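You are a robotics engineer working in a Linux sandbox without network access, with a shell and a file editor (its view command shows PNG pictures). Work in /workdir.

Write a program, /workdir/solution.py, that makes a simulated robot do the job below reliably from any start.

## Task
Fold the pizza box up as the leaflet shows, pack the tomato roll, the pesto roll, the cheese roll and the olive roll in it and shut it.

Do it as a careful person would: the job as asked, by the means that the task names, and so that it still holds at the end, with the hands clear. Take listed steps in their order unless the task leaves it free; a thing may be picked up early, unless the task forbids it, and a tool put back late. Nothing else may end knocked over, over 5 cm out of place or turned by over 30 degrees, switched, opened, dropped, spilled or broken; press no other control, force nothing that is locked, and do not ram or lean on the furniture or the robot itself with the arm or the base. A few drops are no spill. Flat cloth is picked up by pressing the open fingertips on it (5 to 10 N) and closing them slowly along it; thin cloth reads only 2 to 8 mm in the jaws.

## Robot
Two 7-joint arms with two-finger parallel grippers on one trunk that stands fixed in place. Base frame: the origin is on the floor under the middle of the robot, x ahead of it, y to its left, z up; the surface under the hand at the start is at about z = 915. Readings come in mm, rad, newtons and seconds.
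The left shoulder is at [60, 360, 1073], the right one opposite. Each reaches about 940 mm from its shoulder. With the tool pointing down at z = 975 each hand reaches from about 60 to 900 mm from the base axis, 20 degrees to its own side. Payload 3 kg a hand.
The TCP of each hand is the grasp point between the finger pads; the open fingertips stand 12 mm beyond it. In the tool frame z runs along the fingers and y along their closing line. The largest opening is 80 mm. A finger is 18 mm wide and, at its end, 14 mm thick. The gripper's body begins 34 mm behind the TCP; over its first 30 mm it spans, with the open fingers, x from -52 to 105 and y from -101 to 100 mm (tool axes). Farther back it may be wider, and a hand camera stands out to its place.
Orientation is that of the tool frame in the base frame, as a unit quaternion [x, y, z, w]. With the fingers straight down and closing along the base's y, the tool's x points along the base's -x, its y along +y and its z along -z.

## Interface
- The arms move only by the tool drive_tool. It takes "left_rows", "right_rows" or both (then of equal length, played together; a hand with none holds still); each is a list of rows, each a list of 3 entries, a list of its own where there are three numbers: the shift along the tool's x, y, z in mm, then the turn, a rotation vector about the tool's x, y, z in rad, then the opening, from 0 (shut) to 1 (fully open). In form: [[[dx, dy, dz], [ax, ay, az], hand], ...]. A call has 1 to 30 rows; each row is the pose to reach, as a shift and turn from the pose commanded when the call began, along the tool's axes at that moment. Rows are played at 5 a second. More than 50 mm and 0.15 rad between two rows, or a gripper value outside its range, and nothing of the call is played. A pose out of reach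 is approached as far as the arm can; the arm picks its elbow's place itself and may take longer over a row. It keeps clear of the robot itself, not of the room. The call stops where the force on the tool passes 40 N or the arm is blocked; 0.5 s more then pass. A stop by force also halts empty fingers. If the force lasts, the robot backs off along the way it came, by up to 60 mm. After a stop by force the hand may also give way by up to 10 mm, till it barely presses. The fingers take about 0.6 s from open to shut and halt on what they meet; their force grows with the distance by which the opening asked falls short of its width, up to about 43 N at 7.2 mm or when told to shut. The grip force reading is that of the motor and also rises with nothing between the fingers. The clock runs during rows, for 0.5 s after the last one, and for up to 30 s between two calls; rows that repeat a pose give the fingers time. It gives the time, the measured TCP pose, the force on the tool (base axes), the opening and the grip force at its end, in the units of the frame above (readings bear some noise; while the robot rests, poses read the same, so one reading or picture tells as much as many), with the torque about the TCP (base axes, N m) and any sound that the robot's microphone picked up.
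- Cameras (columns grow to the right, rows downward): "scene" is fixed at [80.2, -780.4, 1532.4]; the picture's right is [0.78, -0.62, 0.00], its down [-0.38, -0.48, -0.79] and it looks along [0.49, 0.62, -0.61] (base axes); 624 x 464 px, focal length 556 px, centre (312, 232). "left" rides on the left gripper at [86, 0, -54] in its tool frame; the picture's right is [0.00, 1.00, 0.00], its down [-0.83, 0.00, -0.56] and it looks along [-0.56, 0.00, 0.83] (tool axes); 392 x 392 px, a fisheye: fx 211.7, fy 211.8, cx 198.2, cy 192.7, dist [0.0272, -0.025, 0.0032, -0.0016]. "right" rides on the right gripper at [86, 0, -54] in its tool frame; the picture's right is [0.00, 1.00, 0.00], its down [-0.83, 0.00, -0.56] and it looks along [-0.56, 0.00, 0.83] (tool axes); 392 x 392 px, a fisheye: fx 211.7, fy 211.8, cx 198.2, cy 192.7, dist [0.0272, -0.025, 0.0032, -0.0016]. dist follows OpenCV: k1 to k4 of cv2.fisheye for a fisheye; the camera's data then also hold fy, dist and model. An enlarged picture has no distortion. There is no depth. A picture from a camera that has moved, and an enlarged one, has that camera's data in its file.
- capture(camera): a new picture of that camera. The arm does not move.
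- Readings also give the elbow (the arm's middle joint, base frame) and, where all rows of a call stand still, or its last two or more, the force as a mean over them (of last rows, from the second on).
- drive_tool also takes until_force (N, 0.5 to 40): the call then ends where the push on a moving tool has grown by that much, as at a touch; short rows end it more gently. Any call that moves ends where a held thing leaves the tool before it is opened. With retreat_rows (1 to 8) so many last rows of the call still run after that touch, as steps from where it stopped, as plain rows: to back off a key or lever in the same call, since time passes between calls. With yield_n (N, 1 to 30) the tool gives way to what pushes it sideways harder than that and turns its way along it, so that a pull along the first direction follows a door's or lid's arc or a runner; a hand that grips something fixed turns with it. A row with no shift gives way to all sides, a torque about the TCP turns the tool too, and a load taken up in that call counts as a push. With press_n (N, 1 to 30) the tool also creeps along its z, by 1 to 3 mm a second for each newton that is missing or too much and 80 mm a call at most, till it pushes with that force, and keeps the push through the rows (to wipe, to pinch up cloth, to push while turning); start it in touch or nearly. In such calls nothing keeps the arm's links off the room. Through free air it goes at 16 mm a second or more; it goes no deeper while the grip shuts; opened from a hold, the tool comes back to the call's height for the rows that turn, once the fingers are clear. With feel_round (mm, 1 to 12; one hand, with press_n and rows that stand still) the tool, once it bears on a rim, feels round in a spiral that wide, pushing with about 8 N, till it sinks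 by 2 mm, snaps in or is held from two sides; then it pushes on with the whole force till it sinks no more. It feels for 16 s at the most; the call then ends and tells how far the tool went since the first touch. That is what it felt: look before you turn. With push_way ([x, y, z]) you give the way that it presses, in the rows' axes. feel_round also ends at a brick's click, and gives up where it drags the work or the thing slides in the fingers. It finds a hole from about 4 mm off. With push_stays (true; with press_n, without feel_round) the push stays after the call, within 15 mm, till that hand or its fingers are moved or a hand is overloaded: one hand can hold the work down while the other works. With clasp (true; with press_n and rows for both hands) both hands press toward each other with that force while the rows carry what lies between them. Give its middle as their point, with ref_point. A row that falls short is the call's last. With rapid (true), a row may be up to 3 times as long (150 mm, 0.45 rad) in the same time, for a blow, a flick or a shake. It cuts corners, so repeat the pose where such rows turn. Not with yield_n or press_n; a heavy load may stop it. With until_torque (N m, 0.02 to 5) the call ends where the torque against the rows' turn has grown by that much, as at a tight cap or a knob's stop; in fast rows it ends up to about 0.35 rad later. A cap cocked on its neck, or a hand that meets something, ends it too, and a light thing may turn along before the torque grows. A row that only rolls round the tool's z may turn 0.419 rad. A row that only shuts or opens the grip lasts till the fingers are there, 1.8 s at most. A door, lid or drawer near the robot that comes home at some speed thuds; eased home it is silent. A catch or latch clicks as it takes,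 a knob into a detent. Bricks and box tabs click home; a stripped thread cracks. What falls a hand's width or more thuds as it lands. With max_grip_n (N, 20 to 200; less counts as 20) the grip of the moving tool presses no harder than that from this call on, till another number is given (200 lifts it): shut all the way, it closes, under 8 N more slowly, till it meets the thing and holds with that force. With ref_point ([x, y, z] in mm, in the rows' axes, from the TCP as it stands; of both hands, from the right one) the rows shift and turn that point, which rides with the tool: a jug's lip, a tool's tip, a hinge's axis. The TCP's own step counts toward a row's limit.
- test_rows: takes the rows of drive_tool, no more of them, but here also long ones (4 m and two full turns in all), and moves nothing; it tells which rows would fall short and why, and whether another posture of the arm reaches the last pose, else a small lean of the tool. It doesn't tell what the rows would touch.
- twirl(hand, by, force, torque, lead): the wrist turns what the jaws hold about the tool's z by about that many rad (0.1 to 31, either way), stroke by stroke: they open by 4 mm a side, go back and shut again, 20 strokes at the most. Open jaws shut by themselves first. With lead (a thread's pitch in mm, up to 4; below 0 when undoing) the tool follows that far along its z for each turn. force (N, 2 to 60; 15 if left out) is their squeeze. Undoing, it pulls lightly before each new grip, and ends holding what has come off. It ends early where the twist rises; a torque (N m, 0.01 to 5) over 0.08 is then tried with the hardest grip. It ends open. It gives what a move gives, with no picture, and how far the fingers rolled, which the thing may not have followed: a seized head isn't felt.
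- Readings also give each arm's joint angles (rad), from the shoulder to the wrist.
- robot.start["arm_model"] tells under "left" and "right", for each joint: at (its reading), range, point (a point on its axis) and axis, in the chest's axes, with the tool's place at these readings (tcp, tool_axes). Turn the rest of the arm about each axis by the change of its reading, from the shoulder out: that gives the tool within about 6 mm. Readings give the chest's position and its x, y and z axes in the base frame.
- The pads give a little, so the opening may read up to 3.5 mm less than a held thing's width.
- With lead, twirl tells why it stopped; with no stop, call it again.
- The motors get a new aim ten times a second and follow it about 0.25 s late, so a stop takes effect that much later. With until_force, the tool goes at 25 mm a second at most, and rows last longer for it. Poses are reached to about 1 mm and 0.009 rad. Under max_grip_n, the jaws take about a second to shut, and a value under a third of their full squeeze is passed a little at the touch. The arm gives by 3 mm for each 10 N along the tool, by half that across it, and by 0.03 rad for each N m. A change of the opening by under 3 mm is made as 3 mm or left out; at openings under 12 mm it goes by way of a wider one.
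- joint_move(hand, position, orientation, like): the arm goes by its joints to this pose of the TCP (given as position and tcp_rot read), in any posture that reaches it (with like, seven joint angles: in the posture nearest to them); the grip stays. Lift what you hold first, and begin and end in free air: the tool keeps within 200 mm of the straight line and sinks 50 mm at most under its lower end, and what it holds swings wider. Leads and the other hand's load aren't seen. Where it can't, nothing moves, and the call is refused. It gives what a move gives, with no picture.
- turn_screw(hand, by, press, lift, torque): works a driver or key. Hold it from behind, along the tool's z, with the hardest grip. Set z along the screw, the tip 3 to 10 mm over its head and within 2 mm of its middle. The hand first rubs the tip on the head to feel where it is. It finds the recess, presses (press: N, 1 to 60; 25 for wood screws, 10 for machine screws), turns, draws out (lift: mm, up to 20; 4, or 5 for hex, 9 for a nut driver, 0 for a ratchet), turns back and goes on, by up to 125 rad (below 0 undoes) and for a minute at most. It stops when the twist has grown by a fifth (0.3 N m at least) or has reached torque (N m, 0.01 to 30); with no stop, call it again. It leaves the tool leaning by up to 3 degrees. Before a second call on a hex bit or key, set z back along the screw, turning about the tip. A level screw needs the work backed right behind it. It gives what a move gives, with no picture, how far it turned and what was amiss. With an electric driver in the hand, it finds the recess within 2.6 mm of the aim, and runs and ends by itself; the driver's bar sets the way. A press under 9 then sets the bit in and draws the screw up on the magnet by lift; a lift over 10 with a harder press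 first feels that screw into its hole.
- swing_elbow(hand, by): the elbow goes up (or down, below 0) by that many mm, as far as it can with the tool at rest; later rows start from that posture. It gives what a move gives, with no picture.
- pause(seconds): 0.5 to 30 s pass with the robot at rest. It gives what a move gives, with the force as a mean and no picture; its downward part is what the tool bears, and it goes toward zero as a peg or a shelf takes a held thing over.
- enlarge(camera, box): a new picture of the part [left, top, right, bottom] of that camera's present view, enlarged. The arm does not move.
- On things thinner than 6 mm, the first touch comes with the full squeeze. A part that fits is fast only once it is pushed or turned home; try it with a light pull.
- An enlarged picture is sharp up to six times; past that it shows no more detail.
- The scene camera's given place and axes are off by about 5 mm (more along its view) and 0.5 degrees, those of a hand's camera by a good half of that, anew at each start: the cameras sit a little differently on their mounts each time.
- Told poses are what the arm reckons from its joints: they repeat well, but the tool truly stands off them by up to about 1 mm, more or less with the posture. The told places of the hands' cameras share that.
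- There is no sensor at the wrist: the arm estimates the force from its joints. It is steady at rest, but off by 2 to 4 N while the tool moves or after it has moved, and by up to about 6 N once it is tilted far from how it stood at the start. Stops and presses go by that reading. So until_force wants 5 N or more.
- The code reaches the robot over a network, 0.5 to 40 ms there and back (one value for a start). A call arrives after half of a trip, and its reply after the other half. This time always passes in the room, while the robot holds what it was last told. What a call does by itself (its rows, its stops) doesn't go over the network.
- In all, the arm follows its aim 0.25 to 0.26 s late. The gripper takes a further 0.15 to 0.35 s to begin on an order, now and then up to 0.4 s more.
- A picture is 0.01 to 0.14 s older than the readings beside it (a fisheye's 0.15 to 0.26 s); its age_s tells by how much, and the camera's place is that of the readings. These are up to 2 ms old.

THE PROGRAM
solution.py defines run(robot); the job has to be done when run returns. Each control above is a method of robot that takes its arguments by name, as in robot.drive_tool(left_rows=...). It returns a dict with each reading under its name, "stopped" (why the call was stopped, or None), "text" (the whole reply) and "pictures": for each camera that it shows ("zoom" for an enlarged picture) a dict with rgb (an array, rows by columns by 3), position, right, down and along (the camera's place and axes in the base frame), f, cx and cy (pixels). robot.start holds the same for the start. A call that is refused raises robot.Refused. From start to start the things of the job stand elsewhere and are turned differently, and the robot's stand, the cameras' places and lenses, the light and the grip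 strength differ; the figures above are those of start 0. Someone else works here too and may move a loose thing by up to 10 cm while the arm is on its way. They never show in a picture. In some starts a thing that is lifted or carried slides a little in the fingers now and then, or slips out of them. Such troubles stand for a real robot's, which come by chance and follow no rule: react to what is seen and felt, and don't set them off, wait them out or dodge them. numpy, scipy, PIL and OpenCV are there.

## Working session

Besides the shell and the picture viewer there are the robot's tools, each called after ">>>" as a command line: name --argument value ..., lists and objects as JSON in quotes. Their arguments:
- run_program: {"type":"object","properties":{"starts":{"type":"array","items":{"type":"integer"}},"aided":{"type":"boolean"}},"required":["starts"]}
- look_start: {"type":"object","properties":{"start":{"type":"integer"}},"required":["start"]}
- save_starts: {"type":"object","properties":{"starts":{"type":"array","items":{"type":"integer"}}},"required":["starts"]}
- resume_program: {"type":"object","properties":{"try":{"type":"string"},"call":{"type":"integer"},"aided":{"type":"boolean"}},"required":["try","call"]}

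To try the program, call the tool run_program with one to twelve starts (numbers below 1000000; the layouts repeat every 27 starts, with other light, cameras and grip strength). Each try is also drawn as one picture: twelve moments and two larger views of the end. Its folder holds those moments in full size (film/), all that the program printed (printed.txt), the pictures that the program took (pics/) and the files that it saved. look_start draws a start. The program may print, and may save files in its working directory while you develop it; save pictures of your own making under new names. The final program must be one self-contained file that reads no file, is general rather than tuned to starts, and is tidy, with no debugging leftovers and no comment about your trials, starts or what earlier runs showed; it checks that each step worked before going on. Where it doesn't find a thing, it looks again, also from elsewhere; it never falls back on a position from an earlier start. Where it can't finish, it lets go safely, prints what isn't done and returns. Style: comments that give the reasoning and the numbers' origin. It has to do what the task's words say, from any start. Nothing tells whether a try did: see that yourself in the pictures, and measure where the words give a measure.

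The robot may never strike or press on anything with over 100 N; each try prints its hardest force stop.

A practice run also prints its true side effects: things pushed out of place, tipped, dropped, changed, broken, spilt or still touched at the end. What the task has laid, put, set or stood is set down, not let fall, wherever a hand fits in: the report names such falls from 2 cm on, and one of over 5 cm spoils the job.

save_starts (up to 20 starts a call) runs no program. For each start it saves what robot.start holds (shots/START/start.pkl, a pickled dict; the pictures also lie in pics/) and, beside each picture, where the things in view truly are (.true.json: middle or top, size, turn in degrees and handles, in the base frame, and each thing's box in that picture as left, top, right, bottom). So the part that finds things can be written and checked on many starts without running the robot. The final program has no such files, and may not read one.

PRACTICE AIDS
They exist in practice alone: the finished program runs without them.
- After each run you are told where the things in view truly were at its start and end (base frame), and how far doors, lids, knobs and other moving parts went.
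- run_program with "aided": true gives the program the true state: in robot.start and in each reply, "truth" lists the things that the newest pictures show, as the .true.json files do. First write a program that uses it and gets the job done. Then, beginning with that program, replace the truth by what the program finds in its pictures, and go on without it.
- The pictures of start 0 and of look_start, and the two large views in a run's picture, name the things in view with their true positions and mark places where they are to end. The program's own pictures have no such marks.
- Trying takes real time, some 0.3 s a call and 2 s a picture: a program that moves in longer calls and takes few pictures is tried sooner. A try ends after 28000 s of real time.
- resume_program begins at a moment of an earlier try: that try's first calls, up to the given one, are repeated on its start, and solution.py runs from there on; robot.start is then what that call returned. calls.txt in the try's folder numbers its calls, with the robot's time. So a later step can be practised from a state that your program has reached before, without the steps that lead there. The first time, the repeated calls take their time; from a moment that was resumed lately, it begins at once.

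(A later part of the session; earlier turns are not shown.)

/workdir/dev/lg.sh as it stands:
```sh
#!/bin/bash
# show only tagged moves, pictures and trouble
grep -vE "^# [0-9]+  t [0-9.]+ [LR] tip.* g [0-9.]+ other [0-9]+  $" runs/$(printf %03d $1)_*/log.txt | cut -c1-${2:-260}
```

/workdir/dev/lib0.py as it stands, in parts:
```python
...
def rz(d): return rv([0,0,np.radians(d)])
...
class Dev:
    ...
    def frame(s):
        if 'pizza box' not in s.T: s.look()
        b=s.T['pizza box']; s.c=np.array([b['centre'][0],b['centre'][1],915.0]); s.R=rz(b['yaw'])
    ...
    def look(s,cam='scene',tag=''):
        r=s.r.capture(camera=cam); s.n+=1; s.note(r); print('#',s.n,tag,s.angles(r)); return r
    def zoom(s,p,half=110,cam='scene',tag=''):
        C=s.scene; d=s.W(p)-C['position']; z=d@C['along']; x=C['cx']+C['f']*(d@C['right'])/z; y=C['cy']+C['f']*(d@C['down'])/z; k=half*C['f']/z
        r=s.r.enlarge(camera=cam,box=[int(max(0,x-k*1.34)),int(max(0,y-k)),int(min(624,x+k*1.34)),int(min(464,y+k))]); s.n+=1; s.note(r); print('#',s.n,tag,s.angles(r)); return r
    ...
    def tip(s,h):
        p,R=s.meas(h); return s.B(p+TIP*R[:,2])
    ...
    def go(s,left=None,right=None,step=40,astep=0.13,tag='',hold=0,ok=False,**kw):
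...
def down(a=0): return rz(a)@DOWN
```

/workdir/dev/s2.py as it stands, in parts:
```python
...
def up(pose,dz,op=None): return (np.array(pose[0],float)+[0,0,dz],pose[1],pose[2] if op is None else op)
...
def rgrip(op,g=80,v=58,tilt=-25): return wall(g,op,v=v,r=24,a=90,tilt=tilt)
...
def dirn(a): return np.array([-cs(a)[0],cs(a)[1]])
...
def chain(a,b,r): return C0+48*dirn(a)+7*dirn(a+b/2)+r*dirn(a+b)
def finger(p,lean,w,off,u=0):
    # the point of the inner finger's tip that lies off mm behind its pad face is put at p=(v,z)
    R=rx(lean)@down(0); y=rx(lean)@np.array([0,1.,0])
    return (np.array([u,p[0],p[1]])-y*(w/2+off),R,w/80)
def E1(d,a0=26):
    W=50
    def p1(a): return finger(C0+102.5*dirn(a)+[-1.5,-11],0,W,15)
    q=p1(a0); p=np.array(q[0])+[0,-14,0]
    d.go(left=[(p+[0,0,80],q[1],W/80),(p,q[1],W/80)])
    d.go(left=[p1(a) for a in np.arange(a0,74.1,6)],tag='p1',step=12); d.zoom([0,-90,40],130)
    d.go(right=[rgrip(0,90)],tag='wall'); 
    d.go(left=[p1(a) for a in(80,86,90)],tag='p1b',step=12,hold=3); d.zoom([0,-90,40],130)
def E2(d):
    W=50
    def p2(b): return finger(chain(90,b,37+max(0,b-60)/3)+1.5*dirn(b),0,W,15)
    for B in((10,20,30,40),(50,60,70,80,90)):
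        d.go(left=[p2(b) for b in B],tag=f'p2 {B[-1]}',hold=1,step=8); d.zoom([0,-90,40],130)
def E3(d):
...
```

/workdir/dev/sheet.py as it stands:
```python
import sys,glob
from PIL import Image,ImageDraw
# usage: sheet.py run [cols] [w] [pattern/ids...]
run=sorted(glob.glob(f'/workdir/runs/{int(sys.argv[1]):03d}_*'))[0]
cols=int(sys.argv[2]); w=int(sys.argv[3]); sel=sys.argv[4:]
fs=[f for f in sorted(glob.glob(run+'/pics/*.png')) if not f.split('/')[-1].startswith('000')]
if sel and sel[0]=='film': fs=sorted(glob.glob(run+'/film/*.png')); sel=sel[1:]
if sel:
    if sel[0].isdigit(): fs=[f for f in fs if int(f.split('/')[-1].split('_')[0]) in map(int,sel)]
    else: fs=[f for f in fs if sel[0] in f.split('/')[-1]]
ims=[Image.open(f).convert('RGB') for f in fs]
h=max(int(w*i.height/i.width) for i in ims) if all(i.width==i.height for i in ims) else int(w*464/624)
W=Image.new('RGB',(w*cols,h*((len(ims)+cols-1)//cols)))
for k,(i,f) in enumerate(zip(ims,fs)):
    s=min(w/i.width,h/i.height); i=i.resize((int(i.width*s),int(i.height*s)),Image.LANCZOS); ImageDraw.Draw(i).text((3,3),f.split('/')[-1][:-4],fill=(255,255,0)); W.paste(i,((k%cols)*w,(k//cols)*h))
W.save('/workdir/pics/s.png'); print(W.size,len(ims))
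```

```bash
cd /workdir && dev/lg.sh 27 230; python3 dev/sheet.py 27 4 400 zoom
```

```text
# 4 drag t 11.9 R tip [-142.9   45.7    0.3] err [ 0.1  0.7 -0.2] F [-1.7  0.3 -0.1] w 80.0 g 0.1 other 2  
# 6   | box [511.0, -216.0, 917.0] 180.0 tilt 0
# 7 pre t 19.8 L tip [165.9 -65.9   2.6] err [-0.6 -0.9  1.1] F [ 1.3  3.9 -0.1] w 28.2 g 0.0 R tip [-99.5  95.3  15.1] err [0.5 0.3 0.1] F [ 0.5  0.4 -0.8] w 0.0 g 33.7 other 4  
# 9 hold t 22.3 R tip [-99.6  95.1   6.2] err [0. 0. 0.] F [ 2.6  3.7 10.5] w 0.0 g 33.2 other 4  
# 11 grip t 26.1 L tip [110.9 -64.9   1.9] err [0.4 0.1 0.4] F [2.4 2.5 3.9] w 2.6 g 42.7 other 13  
# 12 lift t 30.6 L tip [ 42.5 -65.5 152.9] err [ 2.3 -0.6  0.5] F [ 4.7 -3.5  0. ] w 2.6 g 42.5 other 12  
# 13  R_side=4 back_wall=7 L_side=43 L_lid_wing=26 lid=3 | box [542.0, -216.0, 984.0] 180.0 tilt 47
# 14 down t 33.7 L tip [109.8 -64.4   6.8] err [-0.1  0.5  0.3] F [0.3 3.9 4.1] w 2.6 g 43.0 other 12  
# 16  R_side=11 L_side=10 | box [513.0, -216.0, 917.0] -180.0 tilt 0
# 18 far 60 t 38.9 R tip [-126.6  -15.    31.8] err [-3.2  0.1  2.8] F [-9.6  0.6  1.8] w 0.0 g 33.2 other 8  
# 20 far 146 t 46.1 R tip [-67.9 -15.8  26.1] err [-1.4 -0.7  3.2] F [-3.3  1.9  6.3] w 0.0 g 32.7 other 7  
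# 21  L_side=138 R_side=11 L_front_ear=-6 L_back_ear=-6 | box [509.0, -217.0, 916.0] 180.0 tilt 0
# 23  R_side=11 L_side=79 L_front_ear=-1 L_back_ear=-1 | box [513.0, -216.0, 917.0] -180.0 tilt 0
# 26 ear -1 -1 t 59.3 R tip [-55.2 -32.   15.1] err [ 0.1 -0.4  0.1] F [ 0.4 -0.6  0.1] w 80.0 g 0.1 other 4  
# 27  L_front_ear=123 L_side=78 R_side=11 L_back_ear=-1 | box [512.0, -217.0, 917.0] 180.0 tilt 0
# 31 ear -1 1 t 71.6 R tip [-55.4  31.   14.9] err [-0.1 -0.5 -0.1] F [ 1.1  2.5 -0.5] w 80.0 g 0.0 other 3  
# 32  L_back_ear=124 L_side=79 R_side=11 L_front_ear=68 | box [513.0, -215.0, 917.0] -180.0 tilt 0
# 36 slide t 81.8 L tip [ 80.7 -64.7  27.8] err [-1.6  0.3  2.6] F [-0.7  1.   6.6] w 2.6 g 42.7 other 1  
# 40 ear 1 1 t 92.9 R tip [49.7 79.5 18.9] err [-1.1  0.6 -0.1] F [-0.5  1.7  0. ] w 0.0 g 33.1 other 5  
# 41  R_back_ear=130 R_side=80 L_back_ear=68 | box [542.0, -215.0, 917.0] -179.0 tilt 0
# 48 rgrip t 107.7 R tip [97.8 58.1 21.9] err [-0.7  0.1 -0.4] F [-0.1 -1.3  0.7] w 2.6 g 43.2 other 3  
# 50  R_back_ear=73 R_side=79 L_back_ear=68 | box [541.0, -217.0, 917.0] 180.0 tilt 0
# 53 ear 1 -1 t 118.1 L tip [ 50.4 -78.9  18.8] err [-0.4  0.1 -0.2] F [-2.  -3.8 -0.2] w 0.0 g 33.6 other 2  
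# 54  R_front_ear=131 R_back_ear=73 R_side=80 L_front_ear=68 L_back_ear=68 | box [541.0, -217.0, 917.0] 180.0 tilt 0
# 61 pitch t 134.2 R tip [ 98.1 -82.   54.7] err [0.4 0.2 1.9] F [-0.5  0.8 10.6] w 2.6 g 43.1 other 1  
# 62  R_side=60 R_front_ear=72 front_wall=54 R_back_ear=72 L_front_ear=75 back_wall=-2 L_side=72 L_back_ear=68 | box [540.0, -179.0, 991.0] 179.0 tilt 54
# 64  R_side=61 R_front_ear=72 front_wall=26 R_back_ear=72 L_front_ear=68 L_side=72 | box [541.0, -213.0, 916.0] -180.0 tilt 0
# 69  R_back_ear=72 R_side=61 R_front_ear=72 L_back_ear=68 front_wall=26 | box [543.0, -226.0, 916.0] -180.0 tilt 0
# 71 p1 t 148.4 L tip [  -0.3 -161.6   88.5] err [-0.3 -0.3 -0.5] F [-1.1 -2.2  0.8] w 49.6 g 0.0 other 6  
# 72  R_back_ear=72 R_side=61 front_wall=26 L_front_ear=68 R_front_ear=72 | box [543.0, -226.0, 916.0] -180.0 tilt 0
# 73 wall t 149.8 R tip [85.1 58.4 28.2] err [-1.2  0.4  2.7] F [3.2 0.3 7.3] w 2.6 g 42.9 other 3  
# 74 p1b t 151.5 L tip [  -0.1 -132.9   93.1] err [-0.1  0.1  0.1] F [-2.3 -3.6  0. ] w 49.6 g 0.0 other 6  
# 75  R_back_ear=72 R_side=88 front_wall=14 R_front_ear=74 L_front_ear=68 L_back_ear=68 | box [542.0, -227.0, 916.0] 180.0 tilt 0
# 76 p2 40 t 153.0 L tip [  -0.1 -106.9   85.4] err [-0.1 -0.4  0. ] F [-1.6 -1.7  2.2] w 49.6 g 0.0 other 7  
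# 77  R_back_ear=72 R_side=88 front_wall=14 R_front_ear=74 L_front_ear=68 L_back_ear=68 | box [542.0, -227.0, 916.0] 180.0 tilt 0
# 78 p2 90 t 155.3 L tip [  0.2 -79.6  55.9] err [ 0.2 -0.  -0. ] F [-0.9 -1.1  1.9] w 49.6 g 0.1 other 7  
# 79  R_back_ear=72 R_side=88 front_wall=14 R_front_ear=74 L_front_ear=68 L_side=72 | box [542.0, -227.0, 916.0] 180.0 tilt 0
# 80 p3 120 t 157.8 L tip [ -0.  -74.8  38.1] err [-0.   0.   0.3] F [-1.6 -0.6  2.1] w 36.8 g 0.1 other 6  
# 81  front_wall=14 R_back_ear=72 R_side=88 R_front_ear=74 L_front_ear=68 L_side=72 | box [542.0, -227.0, 916.0] 180.0 tilt 0
# 82 p3 150 t 159.9 L tip [  0.4 -79.8  22.8] err [0.4 0.2 0.2] F [-2.2  0.2  3.2] w 26.6 g 0.1 other 6  
# 83  front_wall=14 R_back_ear=72 R_side=88 R_front_ear=74 L_front_ear=68 L_side=72 | box [542.0, -227.0, 916.0] 180.0 tilt 0
# 84 p3 180 t 162.1 L tip [ -0.2 -88.1  14.3] err [-0.2  0.2 -0.2] F [-1.4  0.5  1.3] w 10.6 g 0.0 other 6  
# 85  front_wall=14 R_back_ear=72 R_side=88 R_front_ear=75 L_front_ear=68 L_side=72 | box [542.0, -227.0, 916.0] 180.0 tilt 0
# 86 pinch t 164.0 L tip [ -0.1 -88.1  14.4] err [-0.1  0.2 -0.1] F [-1.4  0.5  1.4] w 0.0 g 33.3 other 6  
# 87  front_wall=14 R_back_ear=72 R_side=88 R_front_ear=75 L_front_ear=68 L_side=72 | box [542.0, -227.0, 916.0] 180.0 tilt 0
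# 90  R_back_ear=72 R_side=88 R_front_ear=75 L_front_ear=68 front_wall=15 L_back_ear=68 | box [542.0, -227.0, 916.0] 180.0 tilt 0
# 91  R_back_ear=72 R_side=88 R_front_ear=75 L_front_ear=68 front_wall=15 L_back_ear=68 | box [542.0, -227.0, 916.0] 180.0 tilt 0
(1600, 1782) 21
```

View /workdir/pics/s.png

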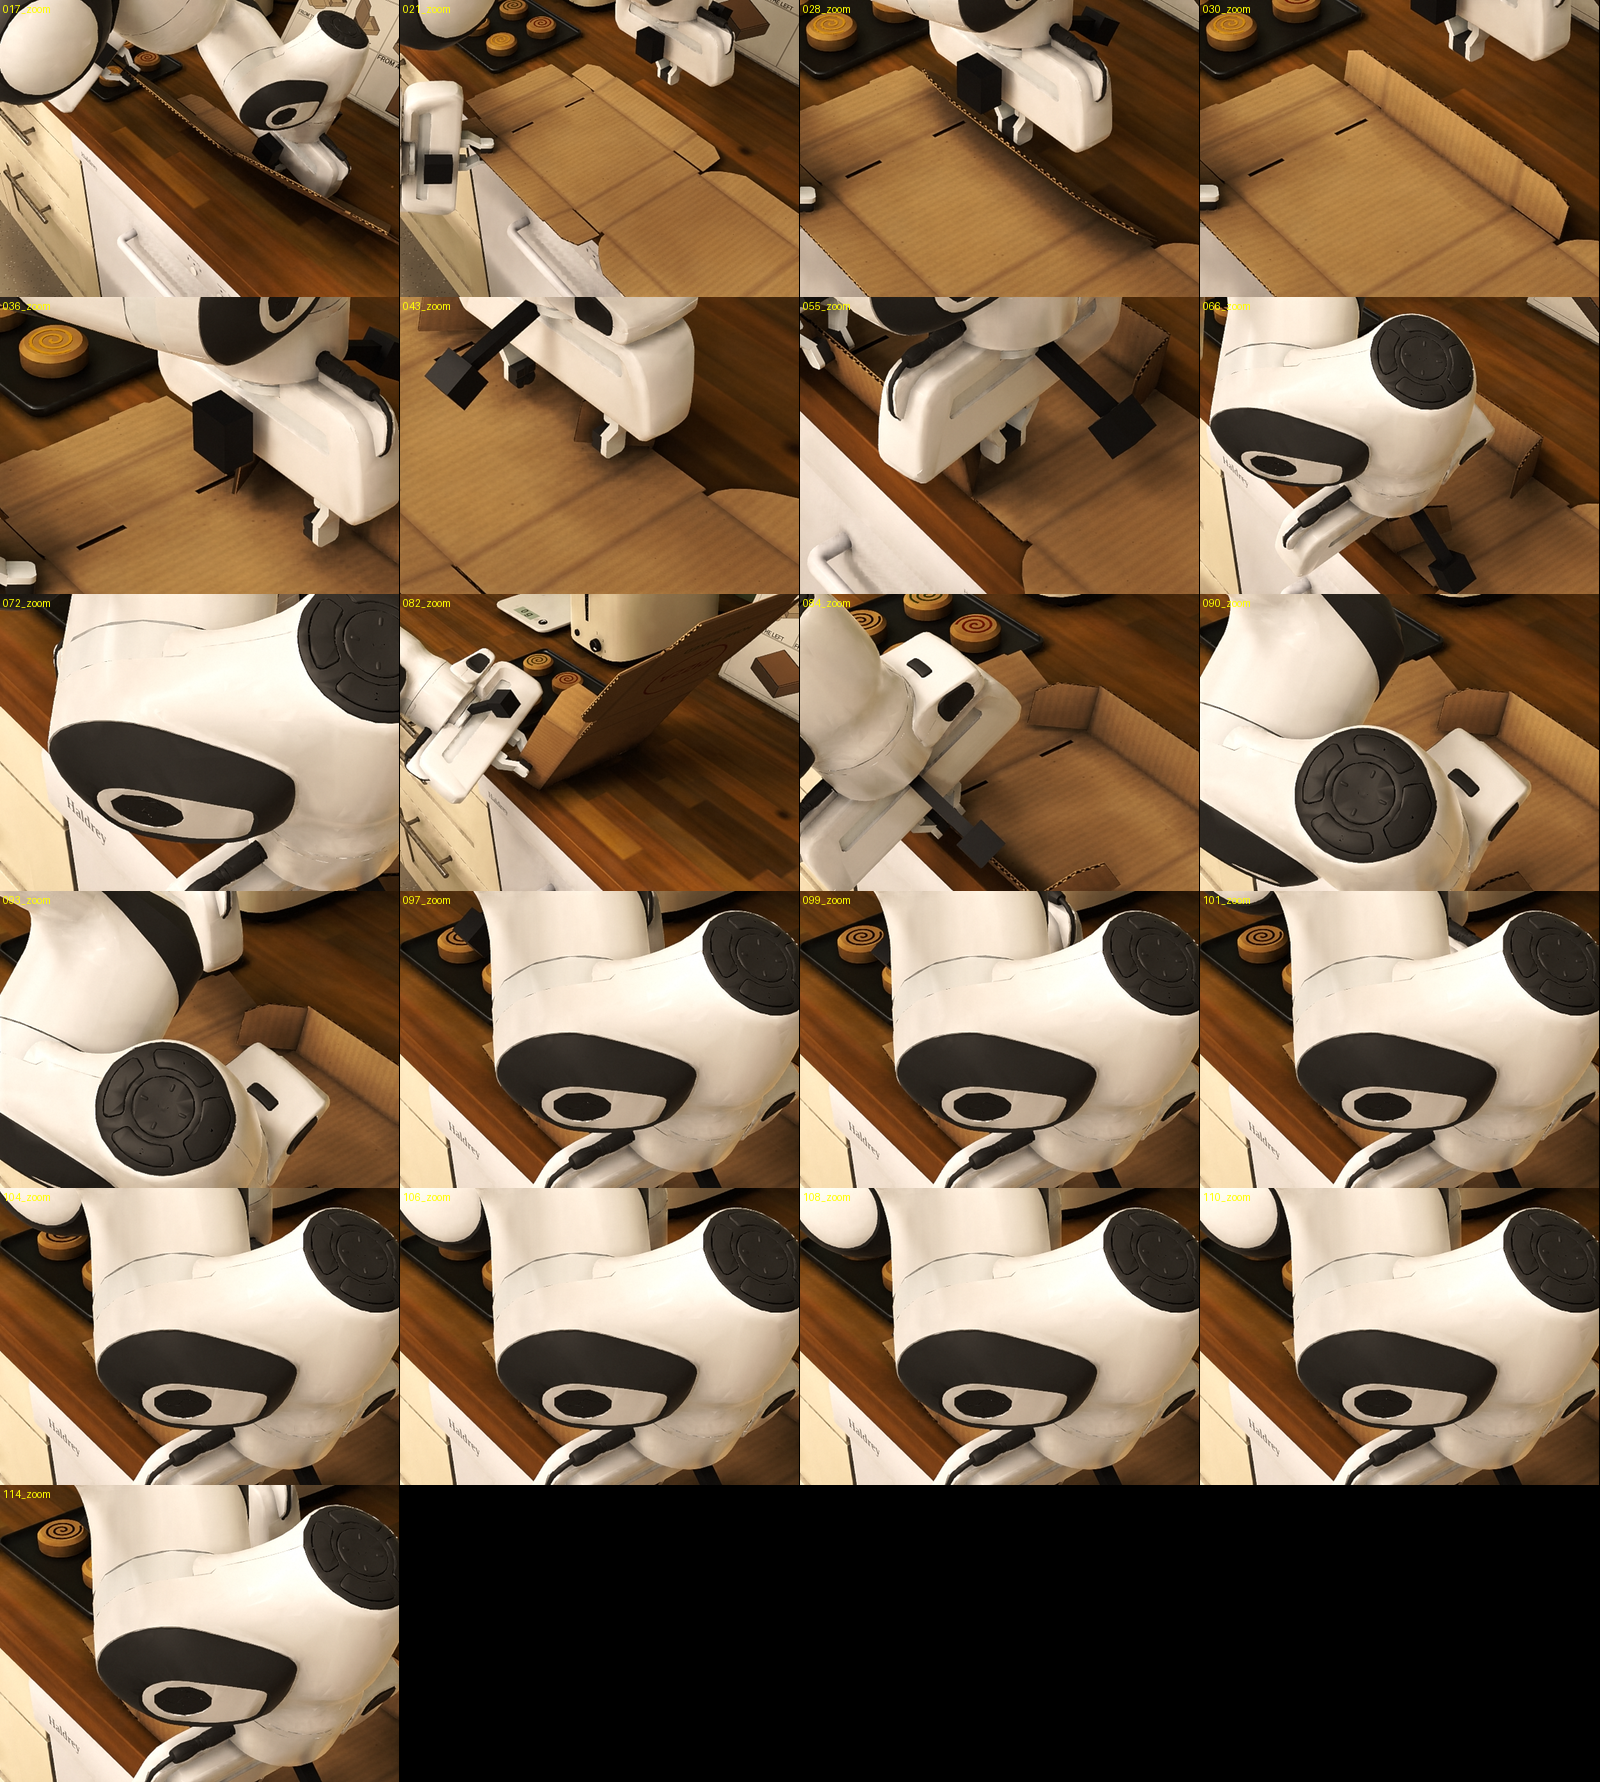

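```bash
cd /workdir && sed -n 66,74p runs/027_start0/calls.txt | cut -c1-150 && cat > dev/e21.py <<'E'
def main(robot):
    d=Dev(robot); d.op['right']=0; d.scene=d.look()['pictures']['scene']; d.frame()
    d.zoom=lambda *a,**k: d.look('right')
    global rgrip
    rg=rgrip; v=d.tip('right')[1]; rgrip=lambda op,g: rg(op,g,v)
    E1(d); E2(d); E3(d)
E
cat dev/lib0.py dev/s2.py dev/e21.py > solution.py
```

```text
66 139.9 s drive_tool
67 141.4 s drive_tool
68 143.2 s drive_tool
69 143.2 s enlarge
70 145.9 s drive_tool
71 148.4 s drive_tool
72 148.4 s enlarge
73 149.8 s drive_tool
74 151.5 s drive_tool
```

>>> resume_program --try "027_start0" --call 69 --aided true

```text
start 0: the program ran to its end; ended at 167 s after 23 calls; force stops 0; side effects: pizza box right side is still touched; picture: runs/028_start0/film.png
truly, at the start (base frame, mm): pizza box middle [628.0, -220.0, 916.0], turned 174.0 degrees; tomato roll middle [637.0, 67.0, 929.0], turned -88.0 degrees; pizza box inside top [627.0, -221.0, 918.0], turned 174.0 degrees; pesto roll middle [634.0, 151.0, 929.0], turned -18.0 degrees; cheese roll middle [553.0, 64.0, 929.0], turned 52.0 degrees; olive roll middle [550.0, 147.0, 929.0], turned 122.0 degrees; pizza box right back ear middle [505.0, -322.0, 916.0], turned to 0.0 degrees (shut 90.0, open 0.0); pizza box right side middle [518.0, -207.0, 916.0], turned to 0.0 degrees (shut 90.0, open 0.0); pizza box back wall middle [615.0, -335.0, 916.0], turned to -0.0 degrees (shut 90.0, open 0.0); pizza box right lid wing middle [502.0, -437.0, 916.0], turned to 0.0 degrees (shut 90.0, open 0.0); pizza box lid middle [603.0, -444.0, 916.0], turned to 0.0 degrees (shut 90.0, open 0.0); pizza box right front ear middle [531.0,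 -91.0, 916.0], turned to -0.0 degrees (shut 90.0, open 0.0); pizza box left back ear middle [725.0, -346.0, 916.0], turned to 0.0 degrees (shut 90.0, open 0.0); pizza box front wall middle [640.0, -104.0, 916.0], turned to -0.0 degrees (shut 90.0, open 0.0); pizza box left side middle [738.0, -232.0, 916.0], turned to 0.0 degrees (shut 90.0, open 0.0); kitchen scale tare button middle [726.0, 277.0, 934.0], slid to -0.0 (shut 0.0, open 2.0)
truly, at the end (base frame, mm): pizza box middle [543.0, -228.0, 916.0], turned 180.0 degrees; tomato roll middle [637.0, 67.0, 929.0], turned -88.0 degrees; pizza box inside top [543.0, -230.0, 918.0], turned 180.0 degrees; pesto roll middle [634.0, 151.0, 929.0], turned -18.0 degrees; cheese roll middle [553.0, 64.0, 929.0], turned 52.0 degrees; olive roll middle [550.0, 147.0, 929.0], turned 122.0 degrees; pizza box right back ear middle [482.0, -324.0, 941.0], turned to 72.5 degrees (shut 90.0, open 0.0); pizza box right side middle [457.0, -227.0, 941.0], turned to 89.7 degrees (shut 90.0, open 0.0); pizza box inner wall middle [544.0, -128.0, 972.0], turned to 44.4 degrees (shut 90.0, open 0.0); pizza box wall top middle [544.0, -107.0, 957.0], turned to 54.6 degrees (shut 90.0, open 0.0); pizza box front wall middle [544.0, -121.0, 935.0], turned to 50.5 degrees (shut 90.0, open 0.0); pizza box back wall middle [543.0, -344.0, 917.0], turned to 0.1 degrees (shut 90.0, open 0.0); pizza box right front ear middle [487.0, -138.0, 941.0], turned to 87.0 degrees (shut 90.0, open 0.0); pizza box left front ear middle [607.0, -134.0, 946.0], turned to 78.5 degrees (shut 90.0, open 0.0); dishwasher heat dry button middle [448.0, -317.0, 803.0], slid to -0.0 (shut 0.0, open 2.0); pizza box left back ear middle [609.0, -327.0, 945.0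], turned to 68.3 degrees (shut 90.0, open 0.0)
truly, parts that move: pizza box right back ear turns from 90 (shut) to 0 (open) degrees: 0 at the start, 0 to 130.4 on the way, 72.5 at the end; pizza box right side turns from 90 (shut) to 0 (open) degrees: 0 at the start, -0.2 to 99.5 on the way, 89.7 at the end; pizza box back wall turns from 90 (shut) to 0 (open) degrees: -0 at the start, -2.5 to 6.6 on the way, 0.1 at the end; pizza box right lid wing turns from 90 (shut) to 0 (open) degrees: 0 at the start, 0 to 0 on the way, 0 at the end; pizza box lid turns from 90 (shut) to 0 (open) degrees: 0 at the start, -0.1 to 2.7 on the way, 0 at the end; pizza box right front ear turns from 90 (shut) to 0 (open) degrees: -0 at the start, -0 to 131 on the way, 87 at the end; pizza box left back ear turns from 90 (shut) to 0 (open) degrees: 0 at the start, -5.8 to 123.6 on the way, 68.3 at the end; pizza box front wall turns from 90 (shut) to 0 (open) degrees: -0 at the start, -0 to 90.6 on the way, 50.5 at the end
```

```bash
cd /workdir && dev/lg.sh 28 230; python3 dev/sheet.py 28 4 392 right
```

```text
# 1  R_back_ear=72 R_side=61 R_front_ear=72 L_back_ear=68 front_wall=26 | box [543.0, -226.0, 916.0] -180.0 tilt 0
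# 3 p1 t 148.6 L tip [   0.4 -161.5   91.3] err [ 0.4 -0.2  2.3] F [-1.1 -4.5  2.3] w 49.6 g 0.1 other 5  
# 4  inner_wall=8 R_back_ear=72 R_side=61 wall_top=9 front_wall=64 L_front_ear=79 R_front_ear=75 | box [543.0, -227.0, 916.0] -180.0 tilt 0
# 5 wall t 149.9 R tip [87.1 49.1 28.1] err [0.6 0.8 2.6] F [ 3.8 -0.5 12.6] w 2.6 g 43.5 other 4  
# 6 p1b t 151.6 L tip [   0.7 -133.2   94.6] err [ 0.7 -0.2  1.6] F [-1.7 -4.5 -0.3] w 49.6 g 0.0 other 12  
# 7  inner_wall=7 R_back_ear=72 R_side=90 wall_top=8 front_wall=82 R_front_ear=89 L_front_ear=86 L_back_ear=68 | box [543.0, -228.0, 916.0] 180.0 tilt 0
# 8 p2 40 t 153.2 L tip [   0.9 -106.2   88.7] err [0.9 0.3 3.3] F [-2.5 -4.9  4.3] w 49.3 g 0.2 other 12  
# 9  inner_wall=14 wall_top=20 R_back_ear=72 R_side=90 front_wall=91 R_front_ear=90 L_front_ear=96 L_side=71 | box [543.0, -228.0, 916.0] 180.0 tilt 0
# 10 p2 90 t 155.5 L tip [  0.5 -80.   59.3] err [ 0.5 -0.4  3.4] F [-2.4 -5.7  5.1] w 49.3 g 0.0 other 12  
# 11  wall_top=69 inner_wall=14 front_wall=91 R_back_ear=72 R_side=90 R_front_ear=90 L_front_ear=108 L_side=84 | box [543.0, -228.0, 916.0] 179.0 tilt 0
# 12 p3 120 t 158.0 L tip [  0.9 -72.9  41.3] err [1.  1.8 3.5] F [-1.4  0.3  5.6] w 36.8 g 0.4 other 12  
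# 13  wall_top=97 inner_wall=12 front_wall=90 R_back_ear=72 R_side=90 R_front_ear=90 L_front_ear=90 L_side=90 L_back_ear=68 | box [543.0, -228.0, 916.0] 179.0 tilt 0
# 14 p3 150 t 160.1 L tip [  1.4 -77.9  27.2] err [1.4 2.  4.6] F [-2.2  2.   7.4] w 27.2 g 0.8 other 12  
# 15  wall_top=98 inner_wall=44 front_wall=90 R_back_ear=72 R_side=90 R_front_ear=90 L_front_ear=90 L_side=90 L_back_ear=68 | box [543.0, -228.0, 916.0] 180.0 tilt 0
# 16 p3 180 t 162.2 L tip [  1.1 -83.   24.5] err [ 1.2  4.8 10. ] F [-1.1  6.3 13.8] w 17.0 g 42.7 other 12  
# 17  inner_wall=73 front_wall=89 wall_top=89 R_back_ear=72 R_side=90 R_front_ear=90 L_front_ear=90 L_side=89 | box [543.0, -228.0, 916.0] 180.0 tilt 0
# 18 pinch t 163.8 L tip [  1.1 -83.2  24.5] err [ 1.2  4.7 10. ] F [-0.7  5.6 14. ] w 16.6 g 42.5 other 11  
# 19  inner_wall=75 front_wall=89 wall_top=88 R_back_ear=72 R_side=90 R_front_ear=90 L_front_ear=90 L_side=89 | box [543.0, -228.0, 916.0] 180.0 tilt 0
# 22  R_back_ear=72 R_side=90 inner_wall=44 wall_top=55 front_wall=50 R_front_ear=87 L_front_ear=78 L_back_ear=68 | box [543.0, -228.0, 916.0] 180.0 tilt 0
# 23  R_back_ear=72 R_side=90 inner_wall=44 wall_top=55 front_wall=50 R_front_ear=87 L_front_ear=78 L_back_ear=68 | box [543.0, -228.0, 916.0] 180.0 tilt 0
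(1568, 1176) 9
```

View /workdir/pics/s.png

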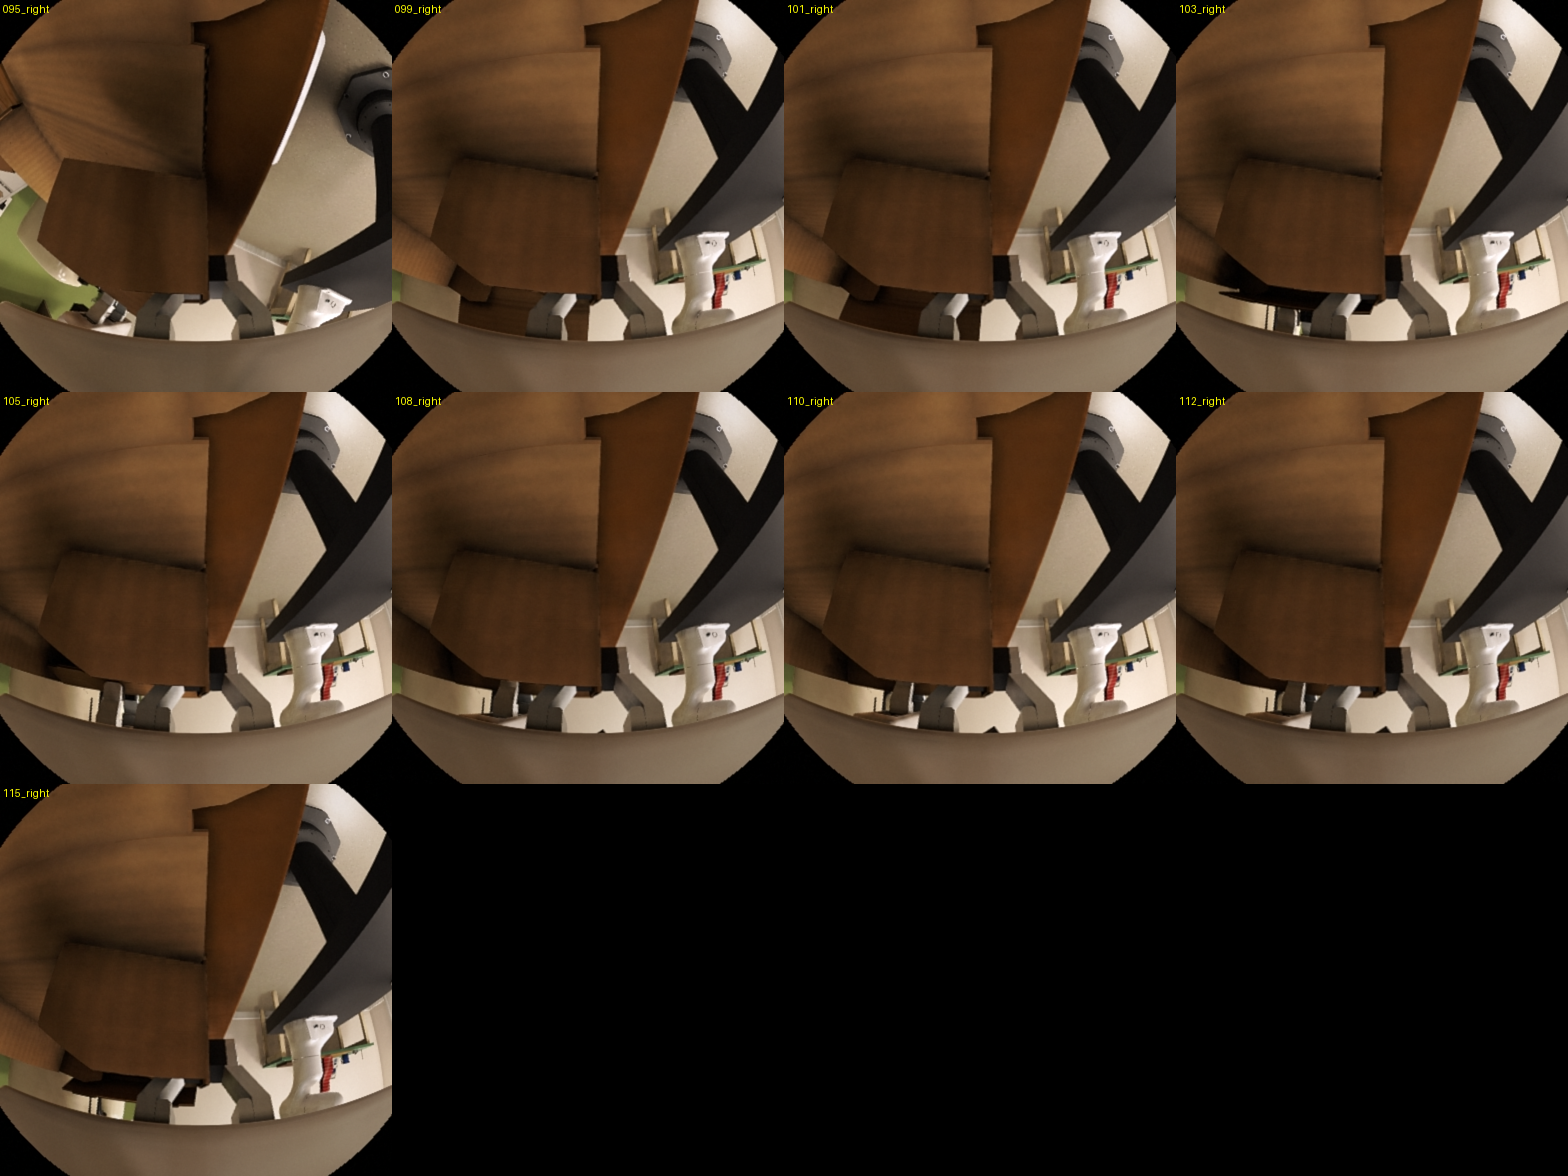

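```bash
cd /workdir && sed -n 76,86p runs/028_start0/calls.txt | cut -c1-150 && cat > dev/e21.py <<'E'
def main(robot):
    d=Dev(robot); d.op['right']=0; d.c=np.array([543,-228,915.]); d.R=rz(180)
    d.zoom=lambda *a,**k: d.look('left')
    def inner(b,r):
        v,z=chain(90,b,r)+1.5*dirn(b); vo=-93.5-6*max(0,(120-b)/30); return finger((v,z),0,v-vo,0)
    d.go(left=[inner(b,r) for b,r in((125,34),(132,35),(139,36),(146,37),(152,38))],hold=2,tag='152'); d.zoom()
    p=d.tip('left'); z=p[2]
    for w in(22,18,14,10,0):
        z+=.6
        d.go(left=[([0,-93.5+max(w,10)/2,z],down(0),w/80)],hold=2,tag=f'w {w}'); d.zoom()
    d.go(left=[([0,-88.5,z-3],down(0),0)],hold=2,tag=f'down'); d.zoom()
    d.go(left=[([0,-88.5,z],down(0),.5)],hold=3); d.go(left=[([0,-88.5,120],down(0),.5)]); d.zoom()
    d.go(right=[rgrip(.5,90,49)],hold=3); d.go(right=[up(rgrip(.5,90,49),100),([60,250,250],down(0),1)]); d.scene=d.look()['pictures']['scene']; Dev.zoom(d,[0,0,20],170)
E
cat dev/lib0.py dev/s2.py dev/e21.py > solution.py
```

```text
76 151.7 s capture
77 153.2 s drive_tool
78 153.2 s capture
79 155.5 s drive_tool
80 155.5 s capture
81 158.0 s drive_tool
82 158.0 s capture
83 160.1 s drive_tool
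84 160.1 s capture
85 162.2 s drive_tool
86 162.2 s capture
```

>>> resume_program --try "028_start0" --call 82 --aided true

```text
start 0: the program ran to its end; ended at 166 s after 12 calls; force stops 0; side effects: pizza box front is still touched; pizza box inner is still touched; pizza box right side is still touched; picture: runs/029_start0/film.png
truly, at the start (base frame, mm): pizza box middle [628.0, -220.0, 916.0], turned 174.0 degrees; tomato roll middle [637.0, 67.0, 929.0], turned -88.0 degrees; pizza box inside top [627.0, -221.0, 918.0], turned 174.0 degrees; pesto roll middle [634.0, 151.0, 929.0], turned -18.0 degrees; cheese roll middle [553.0, 64.0, 929.0], turned 52.0 degrees; olive roll middle [550.0, 147.0, 929.0], turned 122.0 degrees; pizza box right back ear middle [505.0, -322.0, 916.0], turned to 0.0 degrees (shut 90.0, open 0.0); pizza box right side middle [518.0, -207.0, 916.0], turned to 0.0 degrees (shut 90.0, open 0.0); pizza box back wall middle [615.0, -335.0, 916.0], turned to -0.0 degrees (shut 90.0, open 0.0); pizza box right lid wing middle [502.0, -437.0, 916.0], turned to 0.0 degrees (shut 90.0, open 0.0); pizza box lid middle [603.0, -444.0, 916.0], turned to 0.0 degrees (shut 90.0, open 0.0); pizza box right front ear middle [531.0, -91.0, 916.0], turned to -0.0 degrees (shut 90.0, open 0.0); pizza box left back ear middle [725.0, -346.0, 916.0], turned to 0.0 degrees (shut 90.0, open 0.0); pizza box front wall middle [640.0, -104.0, 916.0], turned to -0.0 degrees (shut 90.0, open 0.0); pizza box left side middle [738.0, -232.0, 916.0], turned to 0.0 degrees (shut 90.0, open 0.0); kitchen scale tare button middle [726.0, 277.0, 934.0], slid to -0.0 (shut 0.0, open 2.0)
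truly, at the end (base frame, mm): pizza box middle [543.0, -227.0, 917.0], turned 180.0 degrees; tomato roll middle [637.0, 67.0, 929.0], turned -88.0 degrees; pizza box inside top [543.0, -229.0, 918.0], turned 180.0 degrees; pesto roll middle [634.0, 151.0, 929.0], turned -18.0 degrees; cheese roll middle [553.0, 64.0, 929.0], turned 52.0 degrees; olive roll middle [550.0, 147.0, 929.0], turned 122.0 degrees; pizza box inner wall middle [544.0, -142.0, 943.0], turned to 108.7 degrees (shut 90.0, open 0.0); pizza box front wall middle [544.0, -136.0, 941.0], turned to 89.9 degrees (shut 90.0, open 0.0); pizza box wall top middle [544.0, -139.0, 966.0], turned to 71.4 degrees (shut 90.0, open 0.0); pizza box right back ear middle [482.0, -323.0, 941.0], turned to 72.5 degrees (shut 90.0, open 0.0); pizza box right side middle [457.0, -227.0, 941.0], turned to 89.6 degrees (shut 90.0, open 0.0); pizza box right front ear middle [486.0, -139.0, 941.0], turned to 89.6 degrees (shut 90.0, open 0.0); pizza box back wall middle [543.0, -343.0, 917.0], turned to 0.0 degrees (shut 90.0, open 0.0); pizza box left side middle [630.0, -228.0, 941.0], turned to 88.4 degrees (shut 90.0, open 0.0); dishwasher heat dry button middle [448.0, -317.0, 803.0], slid to -0.0 (shut 0.0, open 2.0); pizza box left back ear middle [605.0, -326.0, 941.0], turned to 68.3 degrees (shut 90.0, open 0.0)
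truly, parts that move: pizza box right back ear turns from 90 (shut) to 0 (open) degrees: 0 at the start, 0 to 72.5 on the way, 72.5 at the end; pizza box right side turns from 90 (shut) to 0 (open) degrees: 0 at the start, 0 to 90 on the way, 89.6 at the end; pizza box back wall turns from 90 (shut) to 0 (open) degrees: -0 at the start, -0 to 0.2 on the way, 0 at the end; pizza box right lid wing turns from 90 (shut) to 0 (open) degrees: 0 at the start, 0 to 0 on the way, 0 at the end; pizza box lid turns from 90 (shut) to 0 (open) degrees: 0 at the start, 0 to 0 on the way, 0 at the end; pizza box right front ear turns from 90 (shut) to 0 (open) degrees: -0 at the start, -0 to 90.4 on the way, 89.6 at the end; pizza box left back ear turns from 90 (shut) to 0 (open) degrees: 0 at the start, 0 to 68.3 on the way, 68.3 at the end; pizza box front wall turns from 90 (shut) to 0 (open) degrees: -0 at the start, -0 to 90.6 on the way, 89.9 at the end
```

```bash
cd /workdir && dev/lg.sh 29 230; python3 dev/sheet.py 29 5 330
```

```text
# 1 152 t 159.9 L tip [  0.1 -79.4  18.4] err [0.1 0.1 0.1] F [-2.7  1.1  7.2] w 27.8 g 1.0 other 12  
# 2  inner_wall=52 front_wall=90 wall_top=98 R_back_ear=72 R_side=90 R_front_ear=90 L_front_ear=90 L_side=90 L_back_ear=68 | box [543.0, -228.0, 916.0] 180.0 tilt 0
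# 3 w 22 t 161.0 L tip [  0.6 -81.9  17.7] err [ 0.5  0.6 -1.3] F [-2.5  2.8  2.3] w 23.0 g 4.4 other 13  
# 4  inner_wall=60 front_wall=90 wall_top=97 R_back_ear=72 R_side=90 R_front_ear=90 L_front_ear=90 L_side=90 L_back_ear=68 | box [543.0, -228.0, 916.0] 180.0 tilt 0
# 5 w 18 t 162.7 L tip [  0.7 -84.3  18.7] err [ 0.7  0.1 -0.9] F [-0.3  2.8  1.9] w 20.5 g 15.6 other 13  
# 6  inner_wall=68 front_wall=89 wall_top=93 R_back_ear=72 R_side=90 R_front_ear=90 L_front_ear=90 L_side=89 L_back_ear=68 | box [543.0, -227.0, 916.0] 180.0 tilt 0
# 7 w 14 t 164.3 L tip [  0.5 -86.4  19.8] err [ 0.5  0.  -0.4] F [-1.3  3.8  3.1] w 16.0 g 13.4 other 12  
# 8  inner_wall=90 front_wall=89 wall_top=78 R_back_ear=72 R_side=90 R_front_ear=90 L_front_ear=90 L_side=88 L_back_ear=68 | box [543.0, -227.0, 916.0] 180.0 tilt 0
# 9 w 10 t 165.9 L tip [  0.4 -89.2  20.9] err [0. 0. 0.] F [-1.8  0.7 -0.1] w 9.0 g 42.9 other 2 stopped in row 3 (left hand): the held thing left the tool; the commanded pose is now the  
# 10  inner_wall=109 front_wall=90 wall_top=71 R_back_ear=72 R_side=90 R_front_ear=90 L_front_ear=90 L_side=88 | box [543.0, -227.0, 917.0] 180.0 tilt 0
# 11  inner_wall=109 front_wall=90 wall_top=71 R_back_ear=72 R_side=90 R_front_ear=90 L_front_ear=90 L_side=88 | box [543.0, -227.0, 917.0] 180.0 tilt 0
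# 12  inner_wall=109 front_wall=90 wall_top=71 R_back_ear=72 R_side=90 R_front_ear=90 L_side=88 L_back_ear=68 | box [543.0, -227.0, 917.0] 180.0 tilt 0
(1650, 490) 8
```

```bash
cd /workdir && tail -5 runs/029_start0/calls.txt && cat > dev/e21.py <<'E'
def main(robot):
    d=Dev(robot); d.op['right']=0; d.op['left']=0; d.c=np.array([543,-227.5,915.]); d.R=rz(180)
    d.zoom=lambda *a,**k: d.look('left')
    z=20.9
    d.go(left=[([0,-88.5,z-4],down(0),0)],hold=2,tag=f'down',ok=True); d.zoom()
    d.go(left=[([0,-88.5,z-4],down(0),.5)],hold=3,tag='open'); d.zoom(); d.go(left=[([0,-88.5,120],down(0),.5)]); d.zoom()
    d.go(right=[rgrip(.5,90,49)],hold=3); d.go(right=[up(rgrip(.5,90,49),100),([60,250,250],down(0),1)]); d.scene=d.look()['pictures']['scene']; Dev.zoom(d,[0,0,20],170)
E
cat dev/lib0.py dev/s2.py dev/e21.py > solution.py
```

```text
90 164.3 s capture
91 165.9 s drive_tool
92 166.0 s capture
93 166.0 s capture
94 166.0 s capture
```

>>> resume_program --try "029_start0" --call 91 --aided true

```text
start 0: the program ran to its end; ended at 176 s after 10 calls; force stops 0; side effects: none; picture: runs/030_start0/film.png
truly, at the start (base frame, mm): pizza box middle [628.0, -220.0, 916.0], turned 174.0 degrees; tomato roll middle [637.0, 67.0, 929.0], turned -88.0 degrees; pizza box inside top [627.0, -221.0, 918.0], turned 174.0 degrees; pesto roll middle [634.0, 151.0, 929.0], turned -18.0 degrees; cheese roll middle [553.0, 64.0, 929.0], turned 52.0 degrees; olive roll middle [550.0, 147.0, 929.0], turned 122.0 degrees; pizza box right back ear middle [505.0, -322.0, 916.0], turned to 0.0 degrees (shut 90.0, open 0.0); pizza box right side middle [518.0, -207.0, 916.0], turned to 0.0 degrees (shut 90.0, open 0.0); pizza box back wall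 middle [615.0, -335.0, 916.0], turned to -0.0 degrees (shut 90.0, open 0.0); pizza box right lid wing middle [502.0, -437.0, 916.0], turned to 0.0 degrees (shut 90.0, open 0.0); pizza box lid middle [603.0, -444.0, 916.0], turned to 0.0 degrees (shut 90.0, open 0.0); pizza box right front ear middle [531.0, -91.0, 916.0], turned to -0.0 degrees (shut 90.0, open 0.0); pizza box left back ear middle [725.0, -346.0, 916.0], turned to 0.0 degrees (shut 90.0, open 0.0); pizza box front wall middle [640.0, -104.0, 916.0], turned to -0.0 degrees (shut 90.0, open 0.0); pizza box left side middle [738.0, -232.0, 916.0], turned to 0.0 degrees (shut 90.0, open 0.0); kitchen scale tare button middle [726.0, 277.0, 934.0], slid to -0.0 (shut 0.0, open 2.0)
truly, at the end (base frame, mm): pizza box middle [544.0, -227.0, 916.0], turned 180.0 degrees; tomato roll middle [637.0, 67.0, 929.0], turned -88.0 degrees; pizza box inside top [544.0, -229.0, 918.0], turned 180.0 degrees; pesto roll middle [634.0, 151.0, 929.0], turned -18.0 degrees; cheese roll middle [553.0, 64.0, 929.0], turned 52.0 degrees; olive roll middle [550.0, 147.0, 929.0], turned 122.0 degrees; pizza box wall top middle [544.0, -139.0, 965.0], turned to 78.3 degrees (shut 90.0, open 0.0); pizza box inner wall middle [544.0, -143.0, 942.0], turned to 100.7 degrees (shut 90.0, open 0.0); pizza box front wall middle [544.0, -136.0, 941.0], turned to 89.5 degrees (shut 90.0, open 0.0); pizza box right side middle [457.0, -227.0, 941.0], turned to 88.5 degrees (shut 90.0, open 0.0); pizza box left side middle [631.0, -228.0, 941.0], turned to 88.6 degrees (shut 90.0, open 0.0); pizza box right back ear middle [482.0, -324.0, 941.0], turned to 72.5 degrees (shut 90.0, open 0.0); pizza box left back ear middle [606.0,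 -326.0, 941.0], turned to 68.3 degrees (shut 90.0, open 0.0); cracker box flap middle [608.0, -660.0, 1125.0], turned to -0.0 degrees (shut 0.0, open 190.0); pizza box back wall middle [544.0, -343.0, 917.0], turned to 0.0 degrees (shut 90.0, open 0.0); pizza box right lid wing middle [443.0, -457.0, 917.0], turned to 0.0 degrees (shut 90.0, open 0.0)
truly, parts that move: pizza box right back ear turns from 90 (shut) to 0 (open) degrees: 0 at the start, 0 to 72.5 on the way, 72.5 at the end; pizza box right side turns from 90 (shut) to 0 (open) degrees: 0 at the start, 0 to 90 on the way, 88.5 at the end; pizza box back wall turns from 90 (shut) to 0 (open) degrees: -0 at the start, -0 to 0.2 on the way, 0 at the end; pizza box right lid wing turns from 90 (shut) to 0 (open) degrees: 0 at the start, 0 to 0 on the way, 0 at the end; pizza box lid turns from 90 (shut) to 0 (open) degrees: 0 at the start, 0 to 0 on the way, 0 at the end; pizza box right front ear turns from 90 (shut) to 0 (open) degrees: -0 at the start, -0 to 90 on the way, 89.6 at the end; pizza box left back ear turns from 90 (shut) to 0 (open) degrees: 0 at the start, 0 to 68.3 on the way, 68.3 at the end; pizza box front wall turns from 90 (shut) to 0 (open) degrees: -0 at the start, -0 to 90.5 on the way, 89.5 at the end
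```

```bash
cd /workdir && dev/lg.sh 30 330; python3 dev/sheet.py 30 3 500
```

```text
# 1 down t 167.1 L tip [ -0.4 -88.6  18.3] err [-0.4 -0.1  1.4] F [ 0.5 -1.8  2.1] w 9.0 g 43.7 other 2  
# 2  inner_wall=103 front_wall=90 wall_top=77 R_back_ear=72 R_side=89 R_front_ear=90 L_front_ear=90 L_side=89 | box [544.0, -228.0, 917.0] 180.0 tilt 0
# 3 open t 169.4 L tip [ -0.4 -88.7  18.3] err [-0.4 -0.2  1.4] F [ 0.1 -1.  -0.2] w 40.0 g 0.0 other 2  
# 4  inner_wall=101 front_wall=90 wall_top=78 R_back_ear=72 R_side=89 R_front_ear=90 L_front_ear=90 L_side=89 | box [543.0, -227.0, 917.0] 180.0 tilt 0
# 6  R_back_ear=72 R_side=89 wall_top=78 inner_wall=101 front_wall=90 L_front_ear=90 L_back_ear=68 L_side=89 | box [543.0, -227.0, 917.0] 180.0 tilt 0
# 9  wall_top=78 inner_wall=101 front_wall=90 L_front_ear=90 R_side=88 L_side=89 R_back_ear=72 L_back_ear=68 | box [544.0, -227.0, 916.0] 180.0 tilt 0
# 10  wall_top=78 inner_wall=101 front_wall=90 L_front_ear=90 R_side=88 L_side=89 R_back_ear=72 L_back_ear=68 | box [544.0, -227.0, 916.0] 180.0 tilt 0
(1500, 742) 5
```

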